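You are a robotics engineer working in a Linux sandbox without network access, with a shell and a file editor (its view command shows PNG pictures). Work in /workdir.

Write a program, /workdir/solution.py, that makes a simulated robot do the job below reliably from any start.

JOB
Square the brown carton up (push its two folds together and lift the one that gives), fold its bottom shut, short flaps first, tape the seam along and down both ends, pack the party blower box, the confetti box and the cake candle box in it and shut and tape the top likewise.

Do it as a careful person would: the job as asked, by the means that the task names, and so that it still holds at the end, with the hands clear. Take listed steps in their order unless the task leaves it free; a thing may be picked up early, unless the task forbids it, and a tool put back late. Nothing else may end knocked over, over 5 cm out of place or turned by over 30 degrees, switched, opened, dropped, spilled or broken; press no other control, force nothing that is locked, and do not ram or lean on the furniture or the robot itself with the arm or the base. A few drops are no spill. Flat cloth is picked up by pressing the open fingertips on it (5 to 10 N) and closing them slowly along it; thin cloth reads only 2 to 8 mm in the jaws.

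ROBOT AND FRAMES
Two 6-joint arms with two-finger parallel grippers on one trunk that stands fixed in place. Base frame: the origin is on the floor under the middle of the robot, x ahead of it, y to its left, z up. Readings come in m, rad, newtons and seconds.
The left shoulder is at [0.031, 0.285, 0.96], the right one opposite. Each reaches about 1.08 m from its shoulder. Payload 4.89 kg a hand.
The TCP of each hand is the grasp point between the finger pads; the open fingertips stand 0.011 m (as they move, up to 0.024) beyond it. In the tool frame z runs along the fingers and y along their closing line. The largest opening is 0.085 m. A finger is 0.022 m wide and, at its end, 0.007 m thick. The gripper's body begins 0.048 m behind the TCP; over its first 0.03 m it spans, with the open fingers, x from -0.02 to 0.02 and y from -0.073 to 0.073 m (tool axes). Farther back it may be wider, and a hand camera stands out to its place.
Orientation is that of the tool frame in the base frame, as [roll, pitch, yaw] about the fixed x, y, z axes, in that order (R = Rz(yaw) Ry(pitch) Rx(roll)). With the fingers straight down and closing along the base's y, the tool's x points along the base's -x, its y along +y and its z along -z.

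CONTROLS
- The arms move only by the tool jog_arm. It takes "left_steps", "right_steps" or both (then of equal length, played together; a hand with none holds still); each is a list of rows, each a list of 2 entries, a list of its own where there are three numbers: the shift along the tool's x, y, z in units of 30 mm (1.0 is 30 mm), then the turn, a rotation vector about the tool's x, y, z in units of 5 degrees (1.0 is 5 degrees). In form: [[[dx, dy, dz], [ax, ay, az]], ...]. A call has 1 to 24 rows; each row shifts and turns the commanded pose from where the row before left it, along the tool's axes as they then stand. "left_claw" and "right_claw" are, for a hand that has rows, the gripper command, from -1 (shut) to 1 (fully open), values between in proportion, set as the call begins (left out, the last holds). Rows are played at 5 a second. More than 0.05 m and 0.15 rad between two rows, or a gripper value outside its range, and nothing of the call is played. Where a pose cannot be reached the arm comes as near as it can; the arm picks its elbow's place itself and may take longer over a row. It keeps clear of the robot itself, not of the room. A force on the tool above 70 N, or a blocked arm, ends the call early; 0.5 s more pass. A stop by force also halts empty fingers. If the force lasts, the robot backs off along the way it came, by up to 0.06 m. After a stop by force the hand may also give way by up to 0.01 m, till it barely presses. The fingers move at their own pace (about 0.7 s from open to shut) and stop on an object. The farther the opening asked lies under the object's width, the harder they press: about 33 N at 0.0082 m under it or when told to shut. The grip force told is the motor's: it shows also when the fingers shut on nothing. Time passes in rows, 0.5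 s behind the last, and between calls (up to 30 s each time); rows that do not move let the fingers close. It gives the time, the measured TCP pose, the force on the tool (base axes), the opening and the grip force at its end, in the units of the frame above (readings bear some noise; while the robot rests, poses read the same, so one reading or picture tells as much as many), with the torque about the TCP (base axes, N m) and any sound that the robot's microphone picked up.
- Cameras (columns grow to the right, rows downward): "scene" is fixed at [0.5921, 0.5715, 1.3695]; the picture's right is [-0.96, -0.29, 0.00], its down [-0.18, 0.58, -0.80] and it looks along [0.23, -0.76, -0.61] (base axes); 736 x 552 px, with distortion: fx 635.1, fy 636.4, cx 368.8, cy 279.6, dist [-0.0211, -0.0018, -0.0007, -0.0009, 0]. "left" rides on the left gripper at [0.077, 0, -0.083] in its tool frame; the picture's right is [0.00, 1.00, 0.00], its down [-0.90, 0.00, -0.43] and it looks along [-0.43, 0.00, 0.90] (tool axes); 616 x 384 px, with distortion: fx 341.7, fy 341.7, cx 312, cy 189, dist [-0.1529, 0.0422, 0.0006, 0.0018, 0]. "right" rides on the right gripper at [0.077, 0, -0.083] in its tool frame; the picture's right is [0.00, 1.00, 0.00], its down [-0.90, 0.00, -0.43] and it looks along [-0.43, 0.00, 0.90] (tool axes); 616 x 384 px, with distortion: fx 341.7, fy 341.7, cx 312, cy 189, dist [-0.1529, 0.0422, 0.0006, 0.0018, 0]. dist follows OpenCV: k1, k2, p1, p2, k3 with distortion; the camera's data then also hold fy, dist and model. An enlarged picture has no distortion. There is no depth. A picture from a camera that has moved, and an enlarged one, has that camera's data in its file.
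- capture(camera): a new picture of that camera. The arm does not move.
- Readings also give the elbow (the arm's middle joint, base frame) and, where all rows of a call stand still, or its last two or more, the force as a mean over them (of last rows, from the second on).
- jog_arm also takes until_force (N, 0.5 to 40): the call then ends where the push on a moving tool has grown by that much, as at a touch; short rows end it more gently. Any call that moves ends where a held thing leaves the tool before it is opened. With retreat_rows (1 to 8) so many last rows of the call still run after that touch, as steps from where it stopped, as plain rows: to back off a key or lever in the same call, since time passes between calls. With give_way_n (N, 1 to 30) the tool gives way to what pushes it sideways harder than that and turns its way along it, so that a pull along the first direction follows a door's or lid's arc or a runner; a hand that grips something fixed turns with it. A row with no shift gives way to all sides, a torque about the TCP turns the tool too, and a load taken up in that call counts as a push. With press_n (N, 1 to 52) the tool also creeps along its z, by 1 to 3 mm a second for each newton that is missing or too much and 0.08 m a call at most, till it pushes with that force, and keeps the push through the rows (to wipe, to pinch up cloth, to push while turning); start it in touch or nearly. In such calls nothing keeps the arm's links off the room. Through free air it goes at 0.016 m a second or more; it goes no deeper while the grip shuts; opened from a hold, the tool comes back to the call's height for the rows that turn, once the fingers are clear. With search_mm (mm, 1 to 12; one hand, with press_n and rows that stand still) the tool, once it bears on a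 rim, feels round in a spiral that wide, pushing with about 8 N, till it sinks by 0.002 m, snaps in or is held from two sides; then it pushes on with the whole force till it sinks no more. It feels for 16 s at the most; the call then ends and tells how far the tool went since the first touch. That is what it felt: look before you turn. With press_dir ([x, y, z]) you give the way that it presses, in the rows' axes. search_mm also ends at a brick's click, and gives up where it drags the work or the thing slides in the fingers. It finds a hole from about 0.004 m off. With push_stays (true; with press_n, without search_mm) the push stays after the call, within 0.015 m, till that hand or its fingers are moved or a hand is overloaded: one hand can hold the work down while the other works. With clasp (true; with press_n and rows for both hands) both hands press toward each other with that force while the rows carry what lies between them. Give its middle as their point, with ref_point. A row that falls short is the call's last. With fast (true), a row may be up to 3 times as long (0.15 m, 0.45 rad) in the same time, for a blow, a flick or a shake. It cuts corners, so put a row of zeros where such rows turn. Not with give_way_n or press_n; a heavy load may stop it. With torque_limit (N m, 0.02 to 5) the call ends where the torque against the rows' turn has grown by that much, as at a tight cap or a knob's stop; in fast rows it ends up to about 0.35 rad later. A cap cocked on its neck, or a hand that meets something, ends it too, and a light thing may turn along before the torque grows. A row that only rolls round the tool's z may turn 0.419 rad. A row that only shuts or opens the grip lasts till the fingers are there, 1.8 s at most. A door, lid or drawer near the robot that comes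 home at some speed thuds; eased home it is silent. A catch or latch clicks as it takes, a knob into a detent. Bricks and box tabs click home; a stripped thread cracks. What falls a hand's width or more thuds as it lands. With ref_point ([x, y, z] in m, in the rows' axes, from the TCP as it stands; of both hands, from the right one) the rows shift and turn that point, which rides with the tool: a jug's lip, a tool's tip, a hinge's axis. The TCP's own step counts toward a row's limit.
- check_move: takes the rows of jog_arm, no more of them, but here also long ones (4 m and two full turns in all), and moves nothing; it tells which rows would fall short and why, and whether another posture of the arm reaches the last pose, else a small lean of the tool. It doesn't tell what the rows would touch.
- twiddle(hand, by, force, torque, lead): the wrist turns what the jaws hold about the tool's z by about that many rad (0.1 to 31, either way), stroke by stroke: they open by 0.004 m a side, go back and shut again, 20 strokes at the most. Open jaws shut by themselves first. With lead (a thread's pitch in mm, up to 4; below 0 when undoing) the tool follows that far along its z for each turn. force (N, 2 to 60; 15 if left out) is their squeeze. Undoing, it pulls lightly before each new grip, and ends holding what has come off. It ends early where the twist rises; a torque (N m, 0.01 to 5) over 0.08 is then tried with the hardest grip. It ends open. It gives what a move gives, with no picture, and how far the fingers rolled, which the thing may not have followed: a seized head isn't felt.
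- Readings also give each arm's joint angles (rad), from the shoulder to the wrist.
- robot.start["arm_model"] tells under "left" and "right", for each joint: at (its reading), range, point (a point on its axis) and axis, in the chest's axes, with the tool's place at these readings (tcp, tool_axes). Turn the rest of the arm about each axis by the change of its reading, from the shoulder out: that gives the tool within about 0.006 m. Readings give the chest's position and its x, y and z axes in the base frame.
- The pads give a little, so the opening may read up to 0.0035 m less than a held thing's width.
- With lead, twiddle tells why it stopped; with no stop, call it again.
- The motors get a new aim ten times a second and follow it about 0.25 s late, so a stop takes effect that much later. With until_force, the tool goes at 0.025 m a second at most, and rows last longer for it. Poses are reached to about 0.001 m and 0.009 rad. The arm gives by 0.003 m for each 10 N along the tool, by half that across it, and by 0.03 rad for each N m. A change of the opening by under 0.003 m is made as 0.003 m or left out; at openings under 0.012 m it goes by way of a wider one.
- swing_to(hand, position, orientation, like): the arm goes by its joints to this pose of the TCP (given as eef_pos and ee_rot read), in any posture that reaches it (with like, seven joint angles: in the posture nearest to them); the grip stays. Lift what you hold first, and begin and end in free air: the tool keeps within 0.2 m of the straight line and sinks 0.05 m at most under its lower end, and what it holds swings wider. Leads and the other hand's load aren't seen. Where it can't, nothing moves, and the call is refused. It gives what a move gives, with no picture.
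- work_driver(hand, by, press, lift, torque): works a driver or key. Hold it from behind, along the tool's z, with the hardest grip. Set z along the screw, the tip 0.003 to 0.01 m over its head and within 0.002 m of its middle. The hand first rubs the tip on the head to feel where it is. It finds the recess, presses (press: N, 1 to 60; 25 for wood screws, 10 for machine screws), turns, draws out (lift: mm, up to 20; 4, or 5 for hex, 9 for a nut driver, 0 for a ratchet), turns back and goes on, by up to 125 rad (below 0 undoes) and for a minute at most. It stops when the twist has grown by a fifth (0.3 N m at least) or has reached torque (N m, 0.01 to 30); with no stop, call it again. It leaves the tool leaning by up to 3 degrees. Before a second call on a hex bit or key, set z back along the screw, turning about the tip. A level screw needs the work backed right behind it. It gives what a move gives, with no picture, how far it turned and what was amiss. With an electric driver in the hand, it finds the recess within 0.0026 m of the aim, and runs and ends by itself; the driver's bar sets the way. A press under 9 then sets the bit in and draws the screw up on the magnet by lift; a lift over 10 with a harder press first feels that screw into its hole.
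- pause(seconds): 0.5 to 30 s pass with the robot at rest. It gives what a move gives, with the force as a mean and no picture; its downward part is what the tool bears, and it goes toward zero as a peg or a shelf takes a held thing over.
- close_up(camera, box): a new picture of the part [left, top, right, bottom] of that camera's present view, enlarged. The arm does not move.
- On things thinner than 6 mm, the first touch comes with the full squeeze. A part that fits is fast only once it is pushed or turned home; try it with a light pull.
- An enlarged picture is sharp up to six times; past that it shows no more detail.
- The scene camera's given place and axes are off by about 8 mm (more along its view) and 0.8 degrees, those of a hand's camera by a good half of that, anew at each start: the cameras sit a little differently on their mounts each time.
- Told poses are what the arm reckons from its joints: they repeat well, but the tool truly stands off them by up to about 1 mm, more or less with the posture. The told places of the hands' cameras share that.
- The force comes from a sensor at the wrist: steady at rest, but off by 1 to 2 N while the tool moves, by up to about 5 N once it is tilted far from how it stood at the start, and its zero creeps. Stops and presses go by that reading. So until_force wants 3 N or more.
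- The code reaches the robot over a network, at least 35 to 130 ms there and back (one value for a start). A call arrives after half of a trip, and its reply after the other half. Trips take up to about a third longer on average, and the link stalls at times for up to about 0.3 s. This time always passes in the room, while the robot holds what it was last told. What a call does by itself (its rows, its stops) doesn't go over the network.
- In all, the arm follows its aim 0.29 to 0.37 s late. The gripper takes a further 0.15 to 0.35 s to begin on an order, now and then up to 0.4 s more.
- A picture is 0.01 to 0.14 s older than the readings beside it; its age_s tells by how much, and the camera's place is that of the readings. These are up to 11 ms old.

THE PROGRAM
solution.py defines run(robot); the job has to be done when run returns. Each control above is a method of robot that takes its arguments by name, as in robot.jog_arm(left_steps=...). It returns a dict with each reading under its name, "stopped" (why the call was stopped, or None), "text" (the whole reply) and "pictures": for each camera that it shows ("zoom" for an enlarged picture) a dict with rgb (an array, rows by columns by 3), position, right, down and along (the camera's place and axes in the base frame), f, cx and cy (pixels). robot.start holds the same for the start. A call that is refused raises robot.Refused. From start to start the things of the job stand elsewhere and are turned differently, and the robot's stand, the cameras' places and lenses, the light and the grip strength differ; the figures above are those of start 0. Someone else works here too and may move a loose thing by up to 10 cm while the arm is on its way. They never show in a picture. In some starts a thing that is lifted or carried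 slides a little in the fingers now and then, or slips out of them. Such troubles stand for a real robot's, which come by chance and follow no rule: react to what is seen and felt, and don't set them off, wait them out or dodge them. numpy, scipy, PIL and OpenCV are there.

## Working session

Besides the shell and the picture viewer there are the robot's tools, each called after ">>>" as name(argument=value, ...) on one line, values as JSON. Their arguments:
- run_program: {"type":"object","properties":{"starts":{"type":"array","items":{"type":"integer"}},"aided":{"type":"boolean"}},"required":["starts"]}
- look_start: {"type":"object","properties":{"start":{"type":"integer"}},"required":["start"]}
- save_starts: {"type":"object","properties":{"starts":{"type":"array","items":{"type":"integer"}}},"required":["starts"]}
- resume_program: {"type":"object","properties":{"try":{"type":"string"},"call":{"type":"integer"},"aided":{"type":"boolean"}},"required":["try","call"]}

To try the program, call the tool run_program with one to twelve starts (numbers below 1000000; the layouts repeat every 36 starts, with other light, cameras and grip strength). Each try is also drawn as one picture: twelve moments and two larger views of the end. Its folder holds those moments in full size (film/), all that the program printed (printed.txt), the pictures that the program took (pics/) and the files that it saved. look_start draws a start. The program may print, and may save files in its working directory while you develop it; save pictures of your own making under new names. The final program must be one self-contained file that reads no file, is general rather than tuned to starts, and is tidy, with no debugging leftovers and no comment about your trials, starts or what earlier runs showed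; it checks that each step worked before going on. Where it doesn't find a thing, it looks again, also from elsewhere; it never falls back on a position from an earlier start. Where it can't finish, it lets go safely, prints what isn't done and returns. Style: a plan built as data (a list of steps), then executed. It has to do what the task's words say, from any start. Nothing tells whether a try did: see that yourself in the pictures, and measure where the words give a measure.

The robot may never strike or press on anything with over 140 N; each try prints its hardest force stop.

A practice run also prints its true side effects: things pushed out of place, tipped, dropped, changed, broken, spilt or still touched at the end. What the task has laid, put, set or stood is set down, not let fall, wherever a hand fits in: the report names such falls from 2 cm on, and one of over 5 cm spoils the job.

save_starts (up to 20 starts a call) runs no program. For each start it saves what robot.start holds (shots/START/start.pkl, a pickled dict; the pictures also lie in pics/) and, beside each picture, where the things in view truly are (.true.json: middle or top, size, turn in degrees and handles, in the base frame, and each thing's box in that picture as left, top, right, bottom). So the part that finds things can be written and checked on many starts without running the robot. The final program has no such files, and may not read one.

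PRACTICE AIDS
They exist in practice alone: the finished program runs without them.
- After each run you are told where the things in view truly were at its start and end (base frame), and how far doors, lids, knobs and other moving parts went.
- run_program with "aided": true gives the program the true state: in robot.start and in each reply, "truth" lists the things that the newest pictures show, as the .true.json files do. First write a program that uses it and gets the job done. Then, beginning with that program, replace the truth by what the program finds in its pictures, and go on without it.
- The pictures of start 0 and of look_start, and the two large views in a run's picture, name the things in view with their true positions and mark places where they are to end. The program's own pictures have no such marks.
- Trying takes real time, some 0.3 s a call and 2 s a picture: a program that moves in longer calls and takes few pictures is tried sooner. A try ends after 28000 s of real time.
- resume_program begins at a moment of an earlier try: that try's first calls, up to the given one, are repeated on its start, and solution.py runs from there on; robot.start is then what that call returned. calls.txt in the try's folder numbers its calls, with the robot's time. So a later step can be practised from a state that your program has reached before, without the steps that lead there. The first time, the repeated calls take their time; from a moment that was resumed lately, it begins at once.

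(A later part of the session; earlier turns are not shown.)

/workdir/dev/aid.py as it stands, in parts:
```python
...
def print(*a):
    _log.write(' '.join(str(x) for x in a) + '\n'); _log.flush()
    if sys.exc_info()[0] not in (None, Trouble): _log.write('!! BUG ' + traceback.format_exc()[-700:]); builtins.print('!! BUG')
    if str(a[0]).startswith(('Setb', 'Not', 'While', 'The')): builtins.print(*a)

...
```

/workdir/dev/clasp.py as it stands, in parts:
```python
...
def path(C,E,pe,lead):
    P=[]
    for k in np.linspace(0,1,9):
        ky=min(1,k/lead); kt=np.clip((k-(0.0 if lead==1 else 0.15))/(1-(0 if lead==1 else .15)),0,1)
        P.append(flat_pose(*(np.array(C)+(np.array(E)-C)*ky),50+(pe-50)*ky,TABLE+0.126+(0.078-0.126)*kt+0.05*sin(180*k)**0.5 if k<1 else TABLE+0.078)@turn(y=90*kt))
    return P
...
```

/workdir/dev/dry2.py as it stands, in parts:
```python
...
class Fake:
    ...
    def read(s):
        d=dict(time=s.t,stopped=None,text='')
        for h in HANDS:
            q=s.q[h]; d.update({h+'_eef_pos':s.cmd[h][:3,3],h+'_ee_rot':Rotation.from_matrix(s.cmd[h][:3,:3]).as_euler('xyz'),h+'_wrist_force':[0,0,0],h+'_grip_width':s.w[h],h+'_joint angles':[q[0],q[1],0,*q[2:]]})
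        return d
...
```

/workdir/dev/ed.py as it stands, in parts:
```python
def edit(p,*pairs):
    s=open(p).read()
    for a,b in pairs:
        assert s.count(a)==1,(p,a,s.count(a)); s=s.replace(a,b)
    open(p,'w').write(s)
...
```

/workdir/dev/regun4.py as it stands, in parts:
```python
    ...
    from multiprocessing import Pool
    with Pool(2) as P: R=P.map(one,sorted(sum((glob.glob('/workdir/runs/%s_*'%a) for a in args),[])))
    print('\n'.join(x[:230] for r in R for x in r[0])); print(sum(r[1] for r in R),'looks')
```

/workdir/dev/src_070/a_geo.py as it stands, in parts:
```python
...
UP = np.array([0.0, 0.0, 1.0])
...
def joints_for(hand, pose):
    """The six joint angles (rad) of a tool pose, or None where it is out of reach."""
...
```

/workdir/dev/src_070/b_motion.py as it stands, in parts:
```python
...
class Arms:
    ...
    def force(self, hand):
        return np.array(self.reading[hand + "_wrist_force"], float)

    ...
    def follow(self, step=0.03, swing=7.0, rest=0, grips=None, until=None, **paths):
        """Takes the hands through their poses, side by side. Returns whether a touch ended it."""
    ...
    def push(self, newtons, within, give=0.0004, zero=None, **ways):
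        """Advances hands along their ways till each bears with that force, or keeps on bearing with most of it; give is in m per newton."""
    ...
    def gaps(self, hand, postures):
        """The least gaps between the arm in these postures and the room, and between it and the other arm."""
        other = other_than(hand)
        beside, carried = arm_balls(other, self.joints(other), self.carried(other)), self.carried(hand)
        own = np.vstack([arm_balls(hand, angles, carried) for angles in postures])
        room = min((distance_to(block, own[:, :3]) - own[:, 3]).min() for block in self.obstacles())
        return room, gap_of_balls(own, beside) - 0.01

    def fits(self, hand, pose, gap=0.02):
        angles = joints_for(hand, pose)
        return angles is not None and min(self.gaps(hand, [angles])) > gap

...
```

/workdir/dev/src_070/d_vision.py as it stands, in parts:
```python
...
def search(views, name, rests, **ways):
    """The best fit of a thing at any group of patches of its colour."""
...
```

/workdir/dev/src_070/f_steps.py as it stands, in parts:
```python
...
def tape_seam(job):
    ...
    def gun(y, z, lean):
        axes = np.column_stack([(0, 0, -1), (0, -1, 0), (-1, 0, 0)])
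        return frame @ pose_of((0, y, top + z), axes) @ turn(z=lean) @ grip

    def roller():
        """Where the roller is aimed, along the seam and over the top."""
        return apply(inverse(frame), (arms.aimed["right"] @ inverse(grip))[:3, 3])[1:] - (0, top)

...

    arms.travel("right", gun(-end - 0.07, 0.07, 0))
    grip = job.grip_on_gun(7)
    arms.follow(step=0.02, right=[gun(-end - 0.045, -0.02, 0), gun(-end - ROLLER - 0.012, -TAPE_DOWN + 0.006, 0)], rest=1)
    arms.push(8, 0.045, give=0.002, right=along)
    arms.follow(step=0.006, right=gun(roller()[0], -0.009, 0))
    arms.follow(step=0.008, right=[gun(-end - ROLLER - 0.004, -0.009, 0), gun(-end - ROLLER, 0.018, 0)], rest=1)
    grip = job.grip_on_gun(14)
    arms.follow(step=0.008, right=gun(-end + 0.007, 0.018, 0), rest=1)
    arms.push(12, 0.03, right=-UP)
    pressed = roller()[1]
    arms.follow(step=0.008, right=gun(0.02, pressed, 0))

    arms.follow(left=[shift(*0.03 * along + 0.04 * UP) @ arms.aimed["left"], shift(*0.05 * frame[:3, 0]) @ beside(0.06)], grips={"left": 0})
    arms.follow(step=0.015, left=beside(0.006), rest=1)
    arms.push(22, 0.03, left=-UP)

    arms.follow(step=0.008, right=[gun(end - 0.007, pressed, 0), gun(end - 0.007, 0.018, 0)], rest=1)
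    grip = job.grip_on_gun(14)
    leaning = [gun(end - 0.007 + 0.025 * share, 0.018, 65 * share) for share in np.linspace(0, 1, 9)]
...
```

```bash
cd /workdir; cat dev/x_verbose.py; for s in 1108 1107; do echo "=== $s"; awk '/^# tape the top/{p++} /^(# put|Setb)/{if(p)exit} p' runs/070_start$s/log.txt | awk '/gauge front/{q=1} q' | cut -c1-190; done; grep -c swivelled runs/06[0-9]_*/log.txt | grep -v ":0"
```

```text
_play = Arms.play
WATCH = False
def _p(s, paths, options):
    try: return _play(s, paths, options)
    finally:
        r = s.reading; who = [f.name + ':%d' % f.lineno for f in traceback.extract_stack() if f.name not in ('_p', 'follow', 'g')][-2:]
        extra = ''
        if WATCH and 'right' in s.holding and 'gun' in s.holding['right'][0] and JOB[0].gauge is not None and 'right' in paths:
            v = JOB[0].view('right'); ih, miss = _slid(v, s.pose('right'), inverse(GUN_GRIP), JOB[0].gauge); d = inverse(GUN_HOLD) @ GUN_GRIP @ ih @ GUN_HOLD
            extra = 'gun %s %.1f m%.1f' % (1000 * d[[0, 2], 3], turn_between(np.eye(4), d)[1], 1000 * miss)
        F = JOB[0].world.carton.frame[:3, :3] if JOB[0].world.carton else np.eye(3)
        print('    ~', s.robot.calls, who[-1], *[x for h in paths for x in (h[0], s.force(h) @ F, np.round(np.array(r[h + '_torque']) @ s.pose(h)[:3, :3] * 10, 0), '%.4f' % s.opening(h))], (r['stopped'] or '')[:36], extra)
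Arms.play = _p
_slid = slid_gun.__closure__[1].cell_contents if callable(slid_gun.__closure__[1].cell_contents) and slid_gun.__closure__[1].cell_contents.__name__ == 'slid_gun' else slid_gun.__closure__[0].cell_contents
JOB = []
_init = Job.__init__
def _i(s, robot): _init(s, robot); JOB.append(s)
Job.__init__ = _i
def only(n):
    """stop after n steps of the plan from the resumed one"""
    k = [p.name for p in PLAN].index(RESUME_STEP); del PLAN[k + n:]
=== 1108
  gauge front -0.2
    ~ 342 take_gun:1516 r [-1.5 -0.6 -2.9] [ 1. -5.  0.] 0.0226  
    ~ 343 travel:388 r [-1.3  0.1 -2.9] [ 2. -1. -0.] 0.0226  
    ~ 344 travel:388 r [-0.8  0.6 -2.5] [0. 2. 2.] 0.0226  
   gun slid [-0.3  0.   0.9] -0.3 deg miss 0.12
    ~ 346 tape_seam:1630 r [-0.5  0.3 -2.5] [-0.  2.  2.] 0.0226  
    ~ 347 push:329 r [-0.6  0.5 -2.9] [0. 1. 2.] 0.0226  
    ~ 348 push:329 r [-0.6 -1.4 -2.4] [ 2.  1. -1.] 0.0226  
    ~ 349 push:329 r [-0.2 -4.6 -2.7] [ 7. -0. -6.] 0.0226  
    ~ 350 push:329 r [-0.  -8.1 -2.2] [12. -0. -9.] 0.0226  
    ~ 351 tape_seam:1632 r [-0.4 -5.4 -3. ] [ 8.  1. -6.] 0.0226  
    ~ 352 tape_seam:1633 r [-0.6  0.3 -3.3] [0. 1. 2.] 0.0226  
   gun slid [-1.3  0.  -2.6] 0.6 deg miss 0.29
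    ~ 354 tape_seam:1635 r [-0.7  0.3 -2.6] [0. 1. 2.] 0.0226  
    ~ 355 push:329 r [-0.9  0.6 -2.7] [0. 1. 2.] 0.0226  
    ~ 356 push:329 r [-0.4  0.5 -2.6] [0. 2. 1.] 0.0226  
    ~ 357 push:329 r [-0.1 -2.2  3.4] [ 3.  2. -1.] 0.0226  
    ~ 358 push:329 r [-0.6 -3.9  1.2] [ 5.  2. -4.] 0.0226  
    ~ 359 push:329 r [-0.9 -4.2  4.2] [ 6.  1. -4.] 0.0226  
    ~ 360 push:329 r [-0.9 -4.1  8.1] [ 5.  2. -3.] 0.0226  
    ~ 361 tape_seam:1638 r [-0.3 -0.7  3.8] [-1.  2.  2.] 0.0218  
    ~ 362 tape_seam:1640 l [-0.5  0.6  0. ] [-1. -1. -1.] 0.0000 stopped in row 3 (left hand): the he 
    ~ 363 tape_seam:1640 l [0.6 0.2 0.1] [-1. -1. -1.] 0.0000  
    ~ 364 tape_seam:1641 l [0.9 0.5 0.2] [-1. -1. -1.] 0.0000  
    ~ 365 push:329 l [0.5 0.4 0.4] [-1. -1. -1.] 0.0000  
    ~ 366 push:329 l [-0.1  1.6  9. ] [-2. -1. -1.] 0.0000  
    ~ 367 push:329 l [-1.1  3.1 17.2] [-2. -0. -0.] 0.0000  
    ~ 368 push:329 l [-0.9  3.2 18.8] [-3. -1. -0.] 0.0000  
    ~ 369 push:329 l [-0.8  3.3 20.5] [-3. -1. -0.] 0.0000  
    ~ 370 tape_seam:1644 r [-0.8  0.6 -3. ] [0. 0. 2.] 0.0218  
   gun slid [-14.3   0.   57.1] -20.4 deg miss 0.19
=== 1107
  gauge front 1.6
    ~ 345 take_gun:1516 r [ 0.6  0.2 -4.8] [-2. -4. -1.] 0.0219  
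    ~ 346 travel:388 r [ 0.4  0.2 -5.3] [ 0. -2. -1.] 0.0219  
    ~ 347 travel:388 r [ 0.1  0.1 -5.2] [-0. -1.  0.] 0.0219  
   gun slid [0.5 0.  0.5] 0.0 deg miss 0.13
    ~ 349 tape_seam:1630 r [ 0.6 -0.3 -4.4] [-1.  0.  1.] 0.0219  
    ~ 350 push:329 r [ 0.4 -0.2 -4.7] [-1. -0.  1.] 0.0219  
    ~ 351 push:329 r [ 0.9 -3.  -5.7] [ 2. -1. -3.] 0.0219  
    ~ 352 push:329 r [ 0.7 -6.1 -4.4] [ 8. -1. -9.] 0.0219  
    ~ 353 push:329 r [ 2.1 -7.6 -5.6] [ 10.  -2. -11.] 0.0219  
    ~ 354 tape_seam:1632 r [ 0.9 -7.2 -6.3] [ 11.  -1. -11.] 0.0219  
    ~ 355 tape_seam:1633 r [-0.3 -0.4 -4.4] [-1. -1.  1.] 0.0219  
   gun slid [ 0.2  0.  -1.6] 0.6 deg miss 0.15
    ~ 357 tape_seam:1635 r [ 0.3 -0.7 -4.8] [-1. -0.  1.] 0.0219  
    ~ 358 push:329 r [ 0.3 -0.2 -5.2] [-1. -1.  1.] 0.0219  
    ~ 359 push:329 r [ 1.  -0.7  0. ] [-1. -1.  1.] 0.0219  
    ~ 360 push:329 r [ 0.9 -0.9  6.9] [-2.  0.  2.] 0.0219  
    ~ 361 tape_seam:1638 r [ 0.4 -2.   8.4] [-2.  1.  1.] 0.0219  
    ~ 362 tape_seam:1640 l [-0.  -1.6  3.3] [0. 5. 0.] 0.0000 stopped in row 3 (left hand): the he 
    ~ 363 tape_seam:1640 l [-0.  -2.5  1.3] [ 4. -0. -0.] 0.0000  
    ~ 364 tape_seam:1641 l [ 0.5 -2.6  1.7] [ 5. -0. -0.] 0.0000  
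    ~ 365 push:329 l [ 0.3 -1.9  1.7] [ 4. -0.  0.] 0.0000  
    ~ 366 push:329 l [-0.6 -0.5 11.4] [4. 1. 0.] 0.0000  
    ~ 367 push:329 l [-1.2  0.8 18.8] [3. 0. 0.] 0.0000  
    ~ 368 push:329 l [-1.3  1.4 22. ] [2. 0. 1.] 0.0000  
    ~ 369 tape_seam:1644 r [ 0.2  0.4 -5.3] [ 0. -1.  1.] 0.0219  
   gun slid [ 0.2  0.  -0.2] 0.2 deg miss 0.13
    ~ 371 tape_seam:1647 r [ 1.1  0.4 -3.4] [-3.  3.  2.] 0.0219  
    ~ 372 tape_seam:1647 r [ 1.  -0.5 -3.8] [-5.  2.  2.] 0.0219  
    ~ 373 push:329 r [ 0.5  1.6 -3.7] [-5.  1.  3.] 0.0219  
    ~ 374 push:329 r [ 0.4  6.5 -3.3] [-9.  1.  6.] 0.0219  
    ~ 375 tape_seam:1650 r [ 0.7  7.9 -2.8] [-10.   2.   7.] 0.0219  
    ~ 376 tape_seam:1651 r [ 0.3 13.7  2.6] [-11.  -3.   9.] 0.0219  
    ~ 377 tape_seam:1652 r [ 0.6  0.2 -4.3] [-2.  2.  2.] 0.0219  
    ~ 378 nudge:297 l [-0.5 -2.   1.4] [4. 1. 0.] 0.0000  
    ~ 380 travel:388 l [-0.  -0.4  0.4] [-1.  0. -0.] 0.0000  
```

```bash
cd /workdir; sed -n 345,362p runs/070_start1108/calls.txt | cut -c1-260; for d in runs/070_*; do echo "== $d"; awk '/^# tape the/{n=$4} /tape_seam:1635/{p=1; printf "%s:", n; next} p&&/push/{sub(/.* r \[/,"["); sub(/\].*/,"]"); printf " %s",$0; next} p&&/1638/{sub(/.* r \[/,"["); printf " -> %s\n",$0; p=0}' $d/log.txt | tr -s ' ' | cut -c1-220; done
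```

```text
345 871.2 s capture
346 873.8 s jog_arm
347 875.2 s jog_arm
348 876.6 s jog_arm
349 877.9 s jog_arm
350 879.3 s jog_arm
351 883.0 s jog_arm
352 885.4 s jog_arm
353 885.5 s capture
354 887.1 s jog_arm
355 888.5 s jog_arm
356 889.9 s jog_arm
357 891.3 s jog_arm
358 892.4 s jog_arm
359 893.6 s jog_arm
360 894.8 s jog_arm
361 898.8 s jog_arm
362 900.6 s jog_arm
== runs/070_start1100
bottom: [-1.4 -0.4 -5.2] [-0.7 -0.4 1.7] [-0.1 -1. 6.2] -> [-1. -2.2 8.3] [-1. -1. 1.] 0.0225 
top: [-1.4 -0.1 -4.7] [-1.4 -2.7 -0.3] [-1.2 -4.1 -1.1] [-1.3 -4.7 3. ] [-1.4 -5.1 6.7] -> [-1.5 -1. 2.7] [-1. -2. 1.] 0.0221 
top: [-1.3 -0.4 -5.1] [-1.3 -0.1 -4.9] [-1.3 -3.1 2.6] [-1.3 -5. -0.9] [-1.6 -5.5 3.1] [-1.6 -5.8 5.3] [-1.1 -5.4 7.8] -> [-0.4 -1.9 8.6] [-2. -2. 2.] 0.0221 
top: [-1.3 -0.2 -4.6] [-1.5 -1.8 1.8] [-1.4 -4.1 0.2] [-1.7 -5.1 1.7] [-1.6 -5.4 5.2] -> [-1.8 -2.6 12.3] [-2. -3. 2.] 0.0221 
== runs/070_start1101
bottom: [ 0.3 0.8 -2.2] [-0.4 0.9 3.6] [-0.7 -0.5 7.7] -> [ 0. -0.5 7.2] [0. 1. 1.] 0.0220 
top: [-0.3 0.3 -1.9] [-0.3 0.2 -0.9] [-0.1 -2.7 2.2] [-0.9 -3.9 2.4] [-0.8 -4.6 7.6] [-0.9 -5.1 8.8] -> [-0. -0.4 4.1] [-0. 4. 0.] 0.0220 
top: [-0.4 0.6 -1.5] [-0.2 0.5 -1.7] [ 0.4 -1.1 5.4] [ 0.7 -1.6 9.1] -> [-0.3 -2. 8.8] [-1. 1. 1.] 0.0220 
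== runs/070_start1102
bottom: [ 0.3 -0.5 -3.8] [ 0.1 -1.9 1. ] [ 0.6 -2.4 5.2] -> [ 0. -1.8 5.7] [-1. -1. 2.] 0.0218 
top: [-0.1 0.2 -5.8] [-0.2 -1.1 -4.8] [ 0.1 -1.8 3.1] [ 0.1 -2. 6.4] -> [ 1. -1.9 6.6] [-1. -0. 1.] 0.0218 
== runs/070_start1103
bottom: [ 0.7 -1. -4.8] [ 1.3 -1.9 2.6] [ 1.1 -2.9 6.2] -> [ 1. -2.4 8. ] [-3. 1. 1.] 0.0220 
top: [ 1.6 -1.2 -1.3] [ 1.9 -1.8 2.5] [ 1.8 -2. 5.7] -> [ 1.7 -2.8 8.4] [-3. 1. 2.] 0.0220 
== runs/070_start1104
bottom: [ 1. -0.5 -1.9] [ 1.6 -1.8 3. ] [ 1.7 -2.3 7.6] [ 1.8 -2.7 9.9] -> [ 1.1 -2.7 9.3] [-3. 3. 1.] 0.0220 
top: [ 0.5 -0.8 -2.9] [ 1. -1.1 0. ] [ 1.1 -1.3 6.6] [ 1.5 -1.6 8.2] -> [ 0.9 -1.6 7.9] [-2. 3. 1.] 0.0220 
== runs/070_start1105
bottom: [-1.4 -0.7 -3. ] [-0.9 -1.7 5.6] [-0.9 -1.7 7.3] -> [-1.2 -2.1 7.3] [-3. 1. 1.] 0.0220 
top: [-2. -0.6 -2.8] [-1.9 -0.7 -3.1] [-1.3 -1.6 3.6] [-1.3 -2.2 7.4] -> [-2.1 -2.2 7.5] [-2. -2. 1.] 0.0220 
== runs/070_start1106
bottom: [ 0.9 -0.8 -5. ] [ 0.3 -1.1 -5.2] [ 1. -1.6 1.6] [ 0.2 -2.1 4.6] [ 0.3 -2.4 6.3] -> [ 0.7 -2.5 10. ] [-2. 1. 1.] 0.0220 
top: [ 0.9 -0. -5. ] [ 1.2 -0.3 -4.6] [ 1.8 -1.5 5. ] [ 1.7 -2. 4.9] [ 2.1 -1.9 6.8] -> [ 1.1 -2.5 7.9] [-3. 3. 1.] 0.0223 
== runs/070_start1107
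bottom: [-0.4 -0.1 -3.7] [-0.7 -1.2 3.4] [-1. -2.1 7.5] -> [-0.1 -1.8 8.8] [-2. 1. 1.] 0.0224 
top: [ 0.3 -0.2 -5.2] [ 1. -0.7 0. ] [ 0.9 -0.9 6.9] -> [ 0.4 -2. 8.4] [-2. 1. 1.] 0.0219 
== runs/070_start1108
bottom: [-0.4 0.6 -2.8] [-0.7 0.4 2.2] [-0.8 -0.7 8.8] -> [-0.3 -1. 11. ] [-0. 3. 2.] 0.0218 
top: [-0.9 0.6 -2.7] [-0.4 0.5 -2.6] [-0.1 -2.2 3.4] [-0.6 -3.9 1.2] [-0.9 -4.2 4.2] [-0.9 -4.1 8.1] -> [-0.3 -0.7 3.8] [-1. 2. 2.] 0.0218 
top: [-1.1 0.6 -2.4] [ 0.1 -0.4 4.1] [ 0.1 -0.6 6.7] [-0.4 -0.7 10.6] -> [-1.2 -1. 8.8] [-0. 0. 2.] 0.0218 
== runs/070_start1109
bottom: [ 0.9 0.2 -4.6] [1. 0.1 4.3] [ 0.8 -0.6 6.4] -> [ 0.8 -1.8 8.9] [-2. 2. 1.] 0.0219 
bottom: [ 1.2 0.2 -4.2] [ 1.5 -1.2 2.6] [ 1.3 -2.3 6.5] -> [ 1.4 -0.6 7.7] [0. 2. 1.] 0.0219 
top: [ 0.3 0.4 -3.8] [ 1. -0.3 -2.2] [ 1.1 -2.3 0.1] [ 0.6 -3.8 0.8] [ 0.2 -3.6 6.1] [-0.3 -4.4 8.3] -> [0.7 0.3 0.9] [0. 2. 1.] 0.0219 
top: [ 0.6 0.7 -4. ] [ 1.4 -0.6 3.5] [ 0.6 -0.9 5.4] [ 1.3 -1.2 9. ] -> [ 0.9 -0.8 10.3] [-0. 2. 1.] 0.0219 
== runs/070_start1110
bottom: [-2.3 -0.4 -5.7] [-2.4 -0.2 -1.7] [-2. -1. 3.4] [-3.3 -1.2 7.3] -> [-2.5 -1.6 6.6] [-1. -5. 2.] 0.0221 
top: [-2.9 0.4 -5.1] [-2.9 0.6 -5. ] [-1.8 -0.7 4.1] [-1.7 -1.1 8.6] -> [-3. -1.6 8.9] [-1. -4. 1.] 0.0221 
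== runs/070_start1111
bottom: [ 2.3 0.6 -5.1] [ 1.9 1.2 -3.4] [1.4 0.1 5.5] [ 1.4 -0.5 7.3] -> [ 2.1 -1.1 7.7] [-1. 1. 1.] 0.0219 
top: [ 2.9 0.7 -4.9] [ 2.6 0.7 -3.7] [ 2.5 -0.2 3.1] [ 2.7 -0.3 7.3] -> [ 2.9 -1.3 8.7] [-1. 1. 1.] 0.0225 
```

```bash
cd /workdir; cat > /tmp/t3.py <<'E'
import re,glob,numpy as np
for d in sorted(glob.glob('/workdir/runs/070_*')):
    L=open(d+'/log.txt').read().split('\n'); step=''
    F=lambda l:np.array(re.search(r' r \[([^\]]*)\]',l)[1].split(),float)
    for i,l in enumerate(L):
        if l.startswith('# tape'): step=l.split()[3]
        if 'tape_seam:1630' in l:
            z=F(l)[1]; gone=0; f=0; j=i+1
            while 'push' in L[j]: gone+=min(7,max(0,(8-f)*2)); f=z-F(L[j])[1]; j+=1
            if '1632' not in L[j]: continue
            up=z-F(L[j])[1]
            k=next((k for k in range(j,j+6) if '1635' in L[k]),None)
            if k is None: continue
            z2=F(L[k])[1]; k+=1
            while 'push' in L[k]: k+=1
            back=z2-F(L[k-1])[1]
            print(d[-4:],step.ljust(6),'gone %.1f f %.1f up %.1f | wall at push %.1f after up %.1f | back %.1f'%(gone,f,up,gone-2.1*f-12,gone-2.1*up-12,back),'BAD'*int(back>3.3))
E
python3 /tmp/t3.py; for s in 1101; do awk '/^# pack the party/{p++} /^# pack the conf/{exit} p' runs/070_start$s/log.txt | grep -v "travel:388\|low match" | cut -c1-170 | head -70; done
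```

```text
1100 bottom gone 25.8 f 7.9 up 6.2 | wall at push -2.8 after up 0.8 | back 0.5 
1100 top    gone 28.0 f 7.3 up 6.9 | wall at push 0.7 after up 1.5 | back 5.2 BAD
1100 top    gone 28.0 f 6.9 up 5.8 | wall at push 1.5 after up 3.8 | back 5.2 BAD
1100 top    gone 30.0 f 8.5 up 8.3 | wall at push 0.1 after up 0.6 | back 4.8 BAD
1101 bottom gone 26.4 f 7.5 up 5.6 | wall at push -1.4 after up 2.6 | back 1.1 
1101 top    gone 28.0 f 7.1 up 5.7 | wall at push 1.1 after up 4.0 | back 4.9 BAD
1101 top    gone 31.2 f 7.7 up 6.0 | wall at push 3.0 after up 6.6 | back 1.7 
1102 bottom gone 26.4 f 7.5 up 6.9 | wall at push -1.4 after up -0.1 | back 2.3 
1102 top    gone 25.8 f 8.2 up 6.7 | wall at push -3.4 after up -0.3 | back 1.1 
1103 bottom gone 26.4 f 8.4 up 7.5 | wall at push -3.2 after up -1.4 | back 1.5 
1103 top    gone 28.0 f 8.4 up 6.3 | wall at push -1.6 after up 2.8 | back 0.5 
1104 bottom gone 25.0 f 8.3 up 6.7 | wall at push -4.4 after up -1.1 | back 1.9 
1104 top    gone 26.4 f 7.6 up 6.9 | wall at push -1.6 after up -0.1 | back 0.4 
1105 bottom gone 23.6 f 7.4 up 6.3 | wall at push -3.9 after up -1.6 | back 1.3 
1105 top    gone 24.6 f 7.4 up 7.2 | wall at push -2.9 after up -2.5 | back 1.2 
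1106 bottom gone 25.6 f 8.5 up 7.6 | wall at push -4.2 after up -2.4 | back 1.3 
1106 top    gone 26.0 f 6.9 up 6.7 | wall at push -0.5 after up -0.1 | back 0.5 
1107 bottom gone 26.8 f 8.0 up 6.6 | wall at push -2.0 after up 0.9 | back 1.4 
1107 top    gone 25.4 f 7.3 up 6.9 | wall at push -1.9 after up -1.1 | back 0.2 
1108 bottom gone 25.6 f 7.7 up 6.5 | wall at push -2.6 after up -0.0 | back 1.2 
1108 top    gone 27.2 f 8.4 up 5.7 | wall at push -2.4 after up 3.2 | back 4.4 BAD
1108 top    gone 27.0 f 7.1 up 6.0 | wall at push 0.1 after up 2.4 | back 1.0 
1109 bottom gone 29.0 f 8.2 up 6.4 | wall at push -0.2 after up 3.6 | back 0.8 
1109 bottom gone 23.6 f 7.5 up 5.8 | wall at push -4.1 after up -0.6 | back 2.0 
1109 top    gone 31.2 f 8.3 up 6.4 | wall at push 1.8 after up 5.8 | back 4.4 BAD
1109 top    gone 31.0 f 7.4 up 6.7 | wall at push 3.5 after up 4.9 | back 1.9 
1110 bottom gone 24.8 f 8.1 up 6.3 | wall at push -4.2 after up -0.4 | back 0.9 
1110 top    gone 25.2 f 7.5 up 6.7 | wall at push -2.5 after up -0.9 | back 1.4 
1111 bottom gone 24.6 f 7.6 up 5.6 | wall at push -3.4 after up 0.8 | back 0.9 
1111 top    gone 27.4 f 7.7 up 6.4 | wall at push -0.8 after up 2.0 | back 1.1 
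# pack the party blower box t=564 call 231
  box right party blower box [0.1 0.5 0.5 0.1]  match 0.95
    ~ 234 pick_box:1744 r [0.1 0.8 0.5] [-1.  0. -0.] 0.0805  
    ~ 235 approach:293 r [0.6 1.  2.9] [-2. -0. -0.] 0.0808 stopped in row 3 (right hand): the f 
Setback while trying to pack the party blower box: a hand has met something on its way in.
    ~ 236 back_off:398 l [0.  0.9 0.3] [ 1. -1. -0.] 0.0000  
    ~ 237 back_off:398 r [0.2 0.3 1. ] [-1. -0.  0.] 0.0805  
  carton (0.7020 -0.2011) h49.4 c92 f-29 -2 -32 3  shares 0.75 moved [-1. -1.] err [-1. -2. -0.  0.  3. -1. -0.  2.]
  survey edge 0.580 gun [ 1.8 -2.2  0.  -0.8]  party [-0.5  1.3  0.5  0. ]  confe [-0.2  1.4  0.   0. ]  cake  [0.1 1.4 0.  0.2] 
# pack the party blower box t=618 call 256
    ~ 259 rake:1187 l [-0.9  0.8  1. ] [-0. -1. -1.] 0.0000  
    ~ 260 approach:293 l [-0.8  1.   0.9] [ 0. -1. -1.] 0.0000  
    ~ 261 push:329 l [-0.6  0.7  0.4] [ 0. -1. -0.] 0.0000  
    ~ 262 push:329 l [-0.6  1.1  0.8] [ 0. -1. -0.] 0.0000  
    ~ 263 push:329 l [-0.7  0.8  0.5] [-0. -1. -1.] 0.0000  
    ~ 264 push:329 l [-0.8  0.6  0.9] [-0. -1. -1.] 0.0000  
    ~ 265 push:329 l [-1.1  0.7  0.7] [-1. -1. -1.] 0.0000  
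    ~ 266 push:329 l [-1.1  0.8  1.2] [-1. -1. -1.] 0.0000  
    ~ 267 push:329 l [-1.1  0.7  1. ] [-1. -1. -1.] 0.0000  
    ~ 268 push:329 l [-0.8  0.1  3.2] [-1. -1. -0.] 0.0000  
    ~ 269 push:329 l [-0.8  0.1  3.9] [-1. -1. -1.] 0.0000  
    ~ 270 push:329 l [-0.8  0.8  5.5] [-1. -1. -0.] 0.0000  
    ~ 271 nudge:297 l [ 0.5 -1.   5.1] [-1. -1. -0.] 0.0000  
    ~ 272 nudge:297 l [-1.1  0.8  0.2] [-1. -2. -0.] 0.0000  
  carton (0.7022 -0.2008) h49.5 c91 f-30 -2 -32 3  shares 0.75 moved [0. 0.] err [-1. -2.  0.  0.  2. -1. -0.  2.]
  survey edge 0.580 gun [ 1.7 -2.2  0.  -0.9]  party [-0.6  1.2  0.5  0.1]  confe [ 0.6  1.4  0.  -0.8]  cake  [ 0.1  1.4  0.  -0.6] 
  box right party blower box [ 0.  -1.5  0.5  0.1]  match 0.97
    ~ 293 pick_box:1744 r [-0.   0.8  0.4] [-1.  1. -0.] 0.0805  
    ~ 294 approach:293 r [0.8 0.3 0.5] [-1. -0. -0.] 0.0805  
    ~ 295 grip:300 r [0.9 0.3 0.5] [-1. -0. -0.] 0.0497  
   take the party blower box 0.0497 8.1 [0.4 0.9 0.5]
   !! call 296 stopped in row 5 (right hand): the held thing left the tool; the commanded pose is now the measured one |
    ~ 296 pick_box:1753 r [0.4 0.1 0.1] [-1. -0.  0.] 0.0448 stopped in row 5 (right hand): the h 
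Setback while trying to pack the party blower box: the party blower box has slipped out of the fingers.
    ~ 297 back_off:398 l [0.  0.9 0.5] [ 1. -1. -0.] 0.0848  
    ~ 298 back_off:398 r [ 0.5  0.3 -0.1] [-1. -0.  0.] 0.0448  
  carton (0.7026 -0.2007) h49.4 c91 f-30 -2 -31 3  shares 0.77 moved [ 0. -0.] err [-1. -3. -0.  0.  2. -1.  0.  2.]
  study party blower box views 4 at [722. 101. 768.] h 35 tilt 0 err [-0.  0.  0.] yaw -0 true tilt 0 
  survey edge 0.580 gun [ 2.2 -0.4  0.  -0.5]  party [-0.   0.4  0.5 -0.5]  confe [0.8 0.8 0.  0.4]  cake  [0.3 1.1 0.  0.2] 
# pack the party blower box t=771 call 326
  box right party blower box [ 0.8 -0.8  0.5  0.2]  match 0.97
    ~ 331 pick_box:1744 r [0.2 0.7 0.4] [-1.  1. -0.] 0.0799  
    ~ 332 approach:293 r [0.3 0.8 0.1] [-1.  1. -0.] 0.0799  
    ~ 333 grip:300 r [0.2 0.3 0.3] [-1.  0. -0.] 0.0497  
   take the party blower box 0.0497 8.2 [-0.1  0.4  0.3]
    ~ 334 pick_box:1753 r [ 0.5  0.5 -1.1] [-1. -0.  0.] 0.0497  
   slide -0.7
    ~ 337 set_box_down:1770 r [ 0.5  0.2 -0.4] [ 0.  1. -0.] 0.0491  
    ~ 338 approach:293 r [ 0.5  0.4 -0.4] [ 1.  0. -0.] 0.0491  
    ~ 339 set_box_down:1772 r [0.1 0.8 0.5] [ 1.  0. -0.] 0.0491 stopped in row 9 (right hand): the f 
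    ~ 340 grip:300 r [0.5 0.5 0.5] [ 1.  1. -0.] 0.0661  
    ~ 341 set_box_down:1775 r [0.3 0.6 0.2] [ 1.  0. -0.] 0.0661  
  box right party blower box [0.5 0.5 1.  0.8]  match 0.98 in carton [ 0.3 -0.4  0.4]
  carton (0.7028 -0.1996) h49.6 c92 f-32 -2 -27 2  shares 0.78 moved [1. 1.] err [ 0. -2.  0.  1. -0. -1.  4.  2.]
```

```bash
cd /workdir; awk '/^# check the bottom/{p++} /^Setb/{if(p)exit} p' runs/070_start1109/log.txt | cut -c1-220; for s in 1103 1104; do echo == $s; grep -B7 "^Setb" runs/070_start$s/log.txt | cut -c1-150; done
```

```text
# check the bottom's tape t=420 call 177
    ~ 178 travel:388 r [ 0.8 -0.9 -0.1] [-2. -0.  0.] 0.0852  
    ~ 180 travel:388 r [-0.3 -0.4 -0.8] [-1. -0. -0.] 0.0852  
  carton (0.7653 -0.2161) h50.3 c89 f88 90 92 90  shares 0.82 0.76 moved [-0. -4.] err [-2. -1. -0. -0. -3. -1.  1. -3.]
    ~ 182 travel:388 r [ 0.3 -1.  -0.5] [-2. -1.  0.] 0.0852  
   !! call 184 None | right hand out of reach, approached as far as the arm can: row 1 (row 1: joint 3 at its end (1 is at the shoulder); short by 0.023 m and 0.105 rad)
    ~ 184 travel:388 r [ 0.5 -0.6 -0.6] [-1. -0. -0.] 0.0852  
== 1103
    ~ 164 tape_seam:1652 r [ 2.2 -1.7 -5.2] [-2.  1.  2.] 0.0220  
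    ~ 165 nudge:297 l [ 1.  -1.9 -0.4] [ 1. -2. -0.] 0.0000  
    ~ 167 travel:388 l [-0.3 -0.3  0.2] [-1.  0.  0.] 0.0000  
# put the tape gun back after the bottom t=401 call 167
    ~ 168 travel:388 r [ 1.6 -1.  -5.1] [ 2. -2. -2.] 0.0220  
   !! call 169 stopped in row 19 (right hand): the held thing left the tool; the commanded pose is now the measured one |
    ~ 169 travel:388 r [ 1.6 -0.8 -0.7] [-1. -0. -0.] 0.0000 stopped in row 19 (right hand): the  
Setback while trying to put the tape gun back after the bottom: the tape gun has slipped out of the fingers.
--
    ~ 448 grip_gun:1491 r [ 1.5 -1.  -0.9] [-1. -0. -0.] 0.0604  
    ~ 449 approach:293 r [ 1.8 -0.8 -0.5] [-2. -1. -0.] 0.0604  
    ~ 450 grip:300 r [ 2.1 -2.8  0.8] [-1. -3.  1.] 0.0228  
   take the tape gun 0.0228 41.7 [ 3.5 -0.1  0.8]
  gauge front 0.2
   !! call 452 stopped in row 5 (right hand): the held thing left the tool; the commanded pose is now the measured one |
    ~ 452 take_gun:1516 r [ 1.7 -0.8 -0.9] [-1. -0.  0.] 0.0000 stopped in row 5 (right hand): the h 
Setback while trying to tape the top: the tape gun has slipped out of the fingers.
--
    ~ 492 approach:293 r [ 1.7 -1.6 -0.6] [-1. -1.  0.] 0.0604  
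    ~ 493 grip:300 r [ 0.8 -1.1  4. ] [-1. -2.  2.] 0.0224  
   take the tape gun 0.0224 41.8 [ 1.4 -0.1  4. ]
  gauge front 1.2
    ~ 495 take_gun:1516 r [ 2.  -1.  -4.6] [-2. -4. -1.] 0.0224  
   !! call 496 stopped in row 8 (right hand): the held thing left the tool; the commanded pose is now the measured one |
    ~ 496 travel:388 r [ 1.9 -1.  -0.6] [-1. -1.  0.] 0.0000 stopped in row 8 (right hand): the h 
Setback while trying to tape the top: the tape gun has slipped out of the fingers.
--
    ~ 536 approach:293 r [ 2.1 -0.7 -1.1] [-3.  0. -0.] 0.0604  
    ~ 537 grip:300 r [ 1.1 -0.7 -0.7] [-3.  2.  1.] 0.0228  
   take the tape gun 0.0228 41.9 [ 1.2  0.4 -0.7]
  gauge front -0.4
    ~ 539 take_gun:1516 r [ 1.5 -0.9 -5. ] [-3. -3. -1.] 0.0228  
   !! call 540 stopped in row 6 (right hand): the held thing left the tool; the commanded pose is now the measured one |
    ~ 540 travel:388 r [ 1.4 -0.8 -1.2] [-2.  0.  0.] 0.0000 stopped in row 6 (right hand): the h 
Setback while trying to tape the top: the tape gun has slipped out of the fingers.
== 1104
    ~ 359 grip_gun:1491 r [ 0.1 -2.   1.9] [ 2. -3.  0.] 0.0605  
    ~ 360 approach:293 r [-0.3 -1.6  1.4] [ 2. -2.  0.] 0.0605  
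    ~ 361 grip:300 r [-0.6 -1.9  1.3] [ 1. -3.  1.] 0.0220  
   take the tape gun 0.022 32.6 [ 1.1 -1.7  1.3]
  gauge front -1.0
   !! call 363 stopped in row 7 (right hand): the held thing left the tool; the commanded pose is now the measured one |
    ~ 363 take_gun:1516 r [-0.  -2.1  0.9] [ 2. -2.  0.] 0.0000 stopped in row 7 (right hand): the h 
Setback while trying to tape the top: the tape gun has slipped out of the fingers.
```

```bash
cd /workdir; export OMP_NUM_THREADS=1; cat > dev/ends.py <<'E'
"""ends.py RUN: the last three pictures that each try of a run took"""
import sys,glob,cv2,numpy as np
rows=[]
for d in sorted(glob.glob('/workdir/runs/%s_*'%sys.argv[1])):
    if sys.argv[2:] and d[-4:] not in sys.argv[2:]: continue
    ims=[cv2.resize(cv2.imread(f),(400,250),interpolation=cv2.INTER_AREA) for f in sorted(glob.glob(d+'/pics/*.png')+glob.glob(d+'/pics/*.jpg'))[-2:]]
    cv2.putText(ims[0],d[-4:],(4,18),0,0.6,(0,255,255),2); rows.append(np.hstack(ims))
rows+=[rows[0]*0]*(len(rows)%2)
cv2.imwrite('/workdir/v/e.png',np.vstack([np.hstack(rows[i:i+2]) for i in range(0,len(rows),2)]))
E
ls runs/070_start1108/pics | tail -5; python3 dev/ends.py 070 1100 1101 1103 1107 1108 1109; awk 'length>140{n++} length>150{m++} END{print n,m}' src/*.py; grep -n "fits(" src/*.py
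```

```text
530_right.png
532_right.json
532_right.png
536_left.json
536_left.png
20 6
src/b_motion.py:133:    def fits(self, hand, pose, gap=0.02):
src/e_job.py:45:            if self.arms.fits(hand, pose, 0.03):
```

View /workdir/v/e.png

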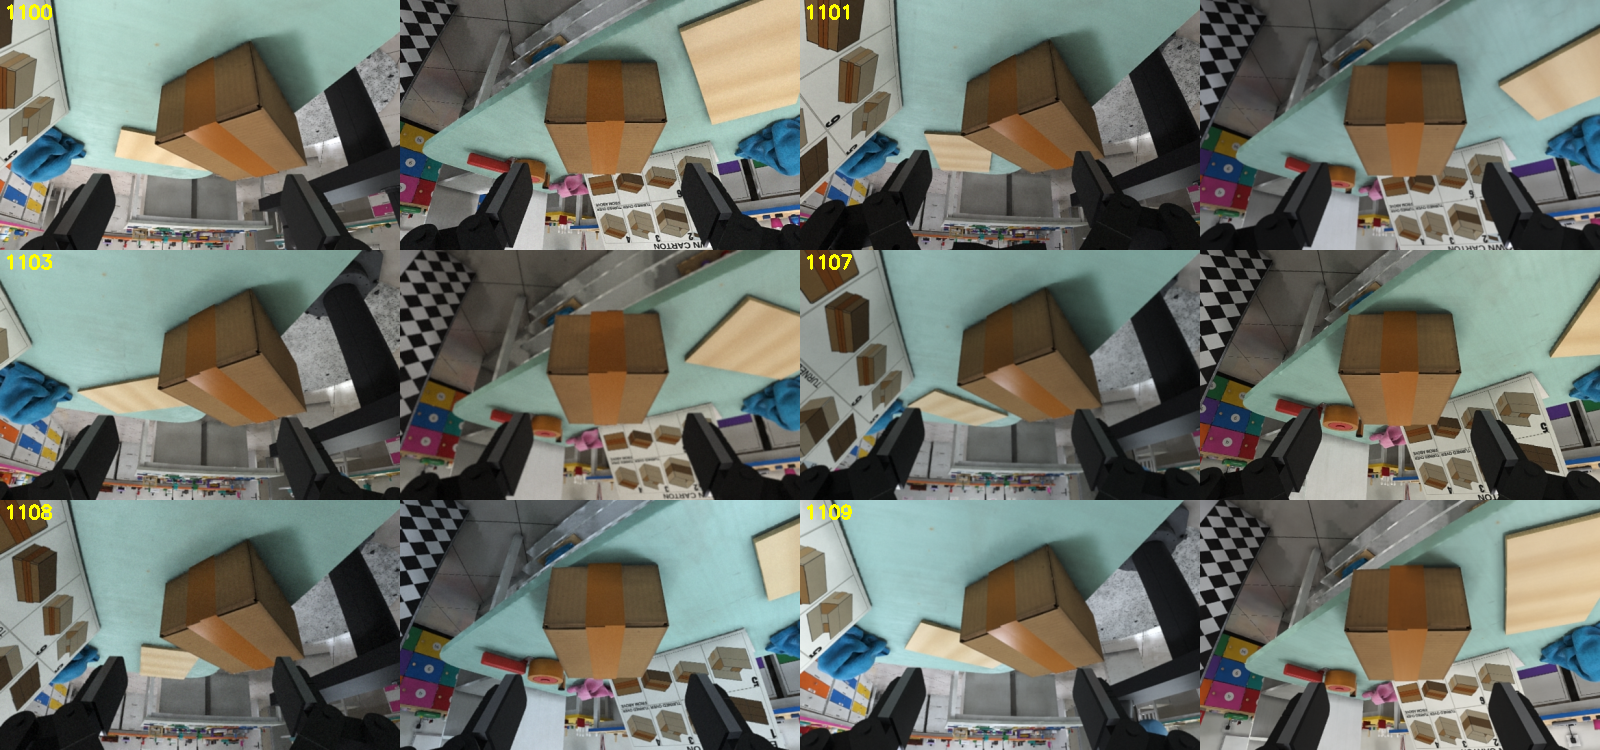

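```bash
cd /workdir; python3 - <<'E'
import sys; sys.path.insert(0,'dev')
from ed import *
edit('src/f_steps.py',
('''    arms.follow(step=0.008, right=gun(-end + 0.007, 0.018, 0), rest=1)
    arms.push(12, 0.03, right=-UP)
    pressed = roller()[1]
''','''    # A roller that slides off the carton's edge is pushed back by it; then it is set down farther in.
    for inset in (0.01, 0.016, 0.022):
        arms.follow(step=0.008, right=[gun(roller()[0], 0.018, 0), gun(inset - end, 0.018, 0)], rest=1)
        hovering = arms.force("right")
        arms.push(12, 0.03, right=-UP)
        if (hovering - arms.force("right")) @ along < 3.3:
            break
    pressed = roller()[1]
'''))
edit('src/b_motion.py',
('''    def fits(self, hand, pose, gap=0.02):
        angles = joints_for(hand, pose)
        return angles is not None and min(self.gaps(hand, [angles])) > gap
''','''    def fits(self, hand, pose):
        """Whether the arm gets there without being stretched out, and with room round it."""
        angles = joints_for(hand, pose)
        return angles is not None and angles[2] > 0.45 and min(self.gaps(hand, [angles])) > 0.03
'''))
edit('src/e_job.py',('self.arms.fits(hand, pose, 0.03)','self.arms.fits(hand, pose)'))
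E
awk 'length>140{print FILENAME":"FNR": "$0}' src/*.py
```

```text
src/a_geo.py:196:         parts.append(balls((0, way * (opening / 2 + 0.012), tip - 0.045), (0, way * (opening / 2 + 0.004), tip - 0.009), 0.009, 3 * fingers))
src/c_world.py:131:             blocks += [Block(corner @ shift(-0.5, -0.31, 0.48), np.array([0.4, 0.3, 0.48])), Block(corner @ shift(0.5, -0.3, 1), np.array([0.2, 0.3, 1]))]
src/d_vision.py:191:     return lines, np.linalg.norm(sample(view.rgb, lines + 0.7 * normals[:, None]) - sample(view.rgb, lines - 0.7 * normals[:, None]), axis=2)
src/d_vision.py:317:     return [(x + ahead * cos(heading), y + ahead * sin(heading), heading) for (x, y), heading, ahead in product(places, range(0, period, 20), aheads)]
src/d_vision.py:342:     free = max((fit_shape(views, name, partial(placed, rest), starts, (0.008, 0.008, 6, 0.008, 6, 6)) for rest in BOX_RESTS), key=lambda fit: fit.score)
src/d_vision.py:343:     level = (find_resting(views, name, [shift(z=floor(free.thing) + np.abs(rest[2, :3]) @ BOXES[name] / 2) @ rest], all_ways([free.thing[:2, 3]]))
src/d_vision.py:366:     spokes = view.pixels(apply(gun, [HUB + np.outer(np.linspace(0.024, 0.052, 200), (cos(angle), sin(angle), 0)) for angle in range(90, 271, 10)]))
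src/d_vision.py:399:     parts = {f"stretch {k + 1} of the seam": (np.linspace((0, y - 0.015, top), (0, y + 0.015, top), 9), UP) for k, y in enumerate((-0.08, -0.04, 0, 0.04, 0.08))}
src/e_job.py:42:         offsets = sorted(product((0, 15, -15, 30, -30, 50, -50), (0, 10, -10, 20, -25), (0, 0.06, 0.14)), key=lambda o: abs(o[0]) + 1.5 * abs(o[1]) + 300 * o[2])
src/e_job.py:69:         starts = [(x, y, states[0].heading + turned) for x, y in blobs(right, "carton", TABLE + states[0].middle) for turned in (-30, 0, 30)]
src/e_job.py:93:         carton, mount, share = max((find_carton(views, state, self.mounts["right"], starts) for state in states), key=lambda found: found[2])
src/e_job.py:106:                      for view in self.look("right", guess.block.pose[:3, 3], azimuth + round_, elevation + up, (0.48 if guess.lying else 0.44) + away)]
src/e_job.py:115:             views += [view.screened(world.carton.plates()) for view in self.look("right", apply(world.gun, (-0.185, 0.04, 0)), azimuth, elevation, 0.38)]
src/f_steps.py:29:         return min(0.005, *(world.inside_table(footprint(block)) for block in moved), *(gap_between(*pair) for pair in product(moved, fences)))
src/f_steps.py:41:         if all(reach_to_spare(hand, pose, height) > 0.01 and room_for_hand(pose, around, 0.0) > 0.003 for pose in (touch, shift(*pull) @ touch)):
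src/f_steps.py:232:             return sides([{"left": fork_pose(replace(carton, corner=corner)), "right": pinch_pose(replace(carton, corner=corner), back=0.002)}
src/f_steps.py:267:     """Bends both long flaps outward, so that the hand and its camera fit in between. Holding the front one keeps the light carton in place."""
src/f_steps.py:552:     lying = carton.at(flat_pose(max(carton.x, 0.74), carton.y, TIP_HEADING), corner=180 - carton.corner, flaps=(0.0,) * 4, lying=True, sealed=True)
src/f_steps.py:585:     return [box @ aim((end * ahead * (length > height), 0, height / 2 - 0.016), (end * sin(lean), 0, -cos(lean)), (end, 0, 0), fingertip(width))
src/f_steps.py:664:         for x, y, heading in product(np.arange(world.edge + 0.25, world.edge, -spacing), np.arange(-0.125, 0.25, spacing), range(0, 360, angle)):
```

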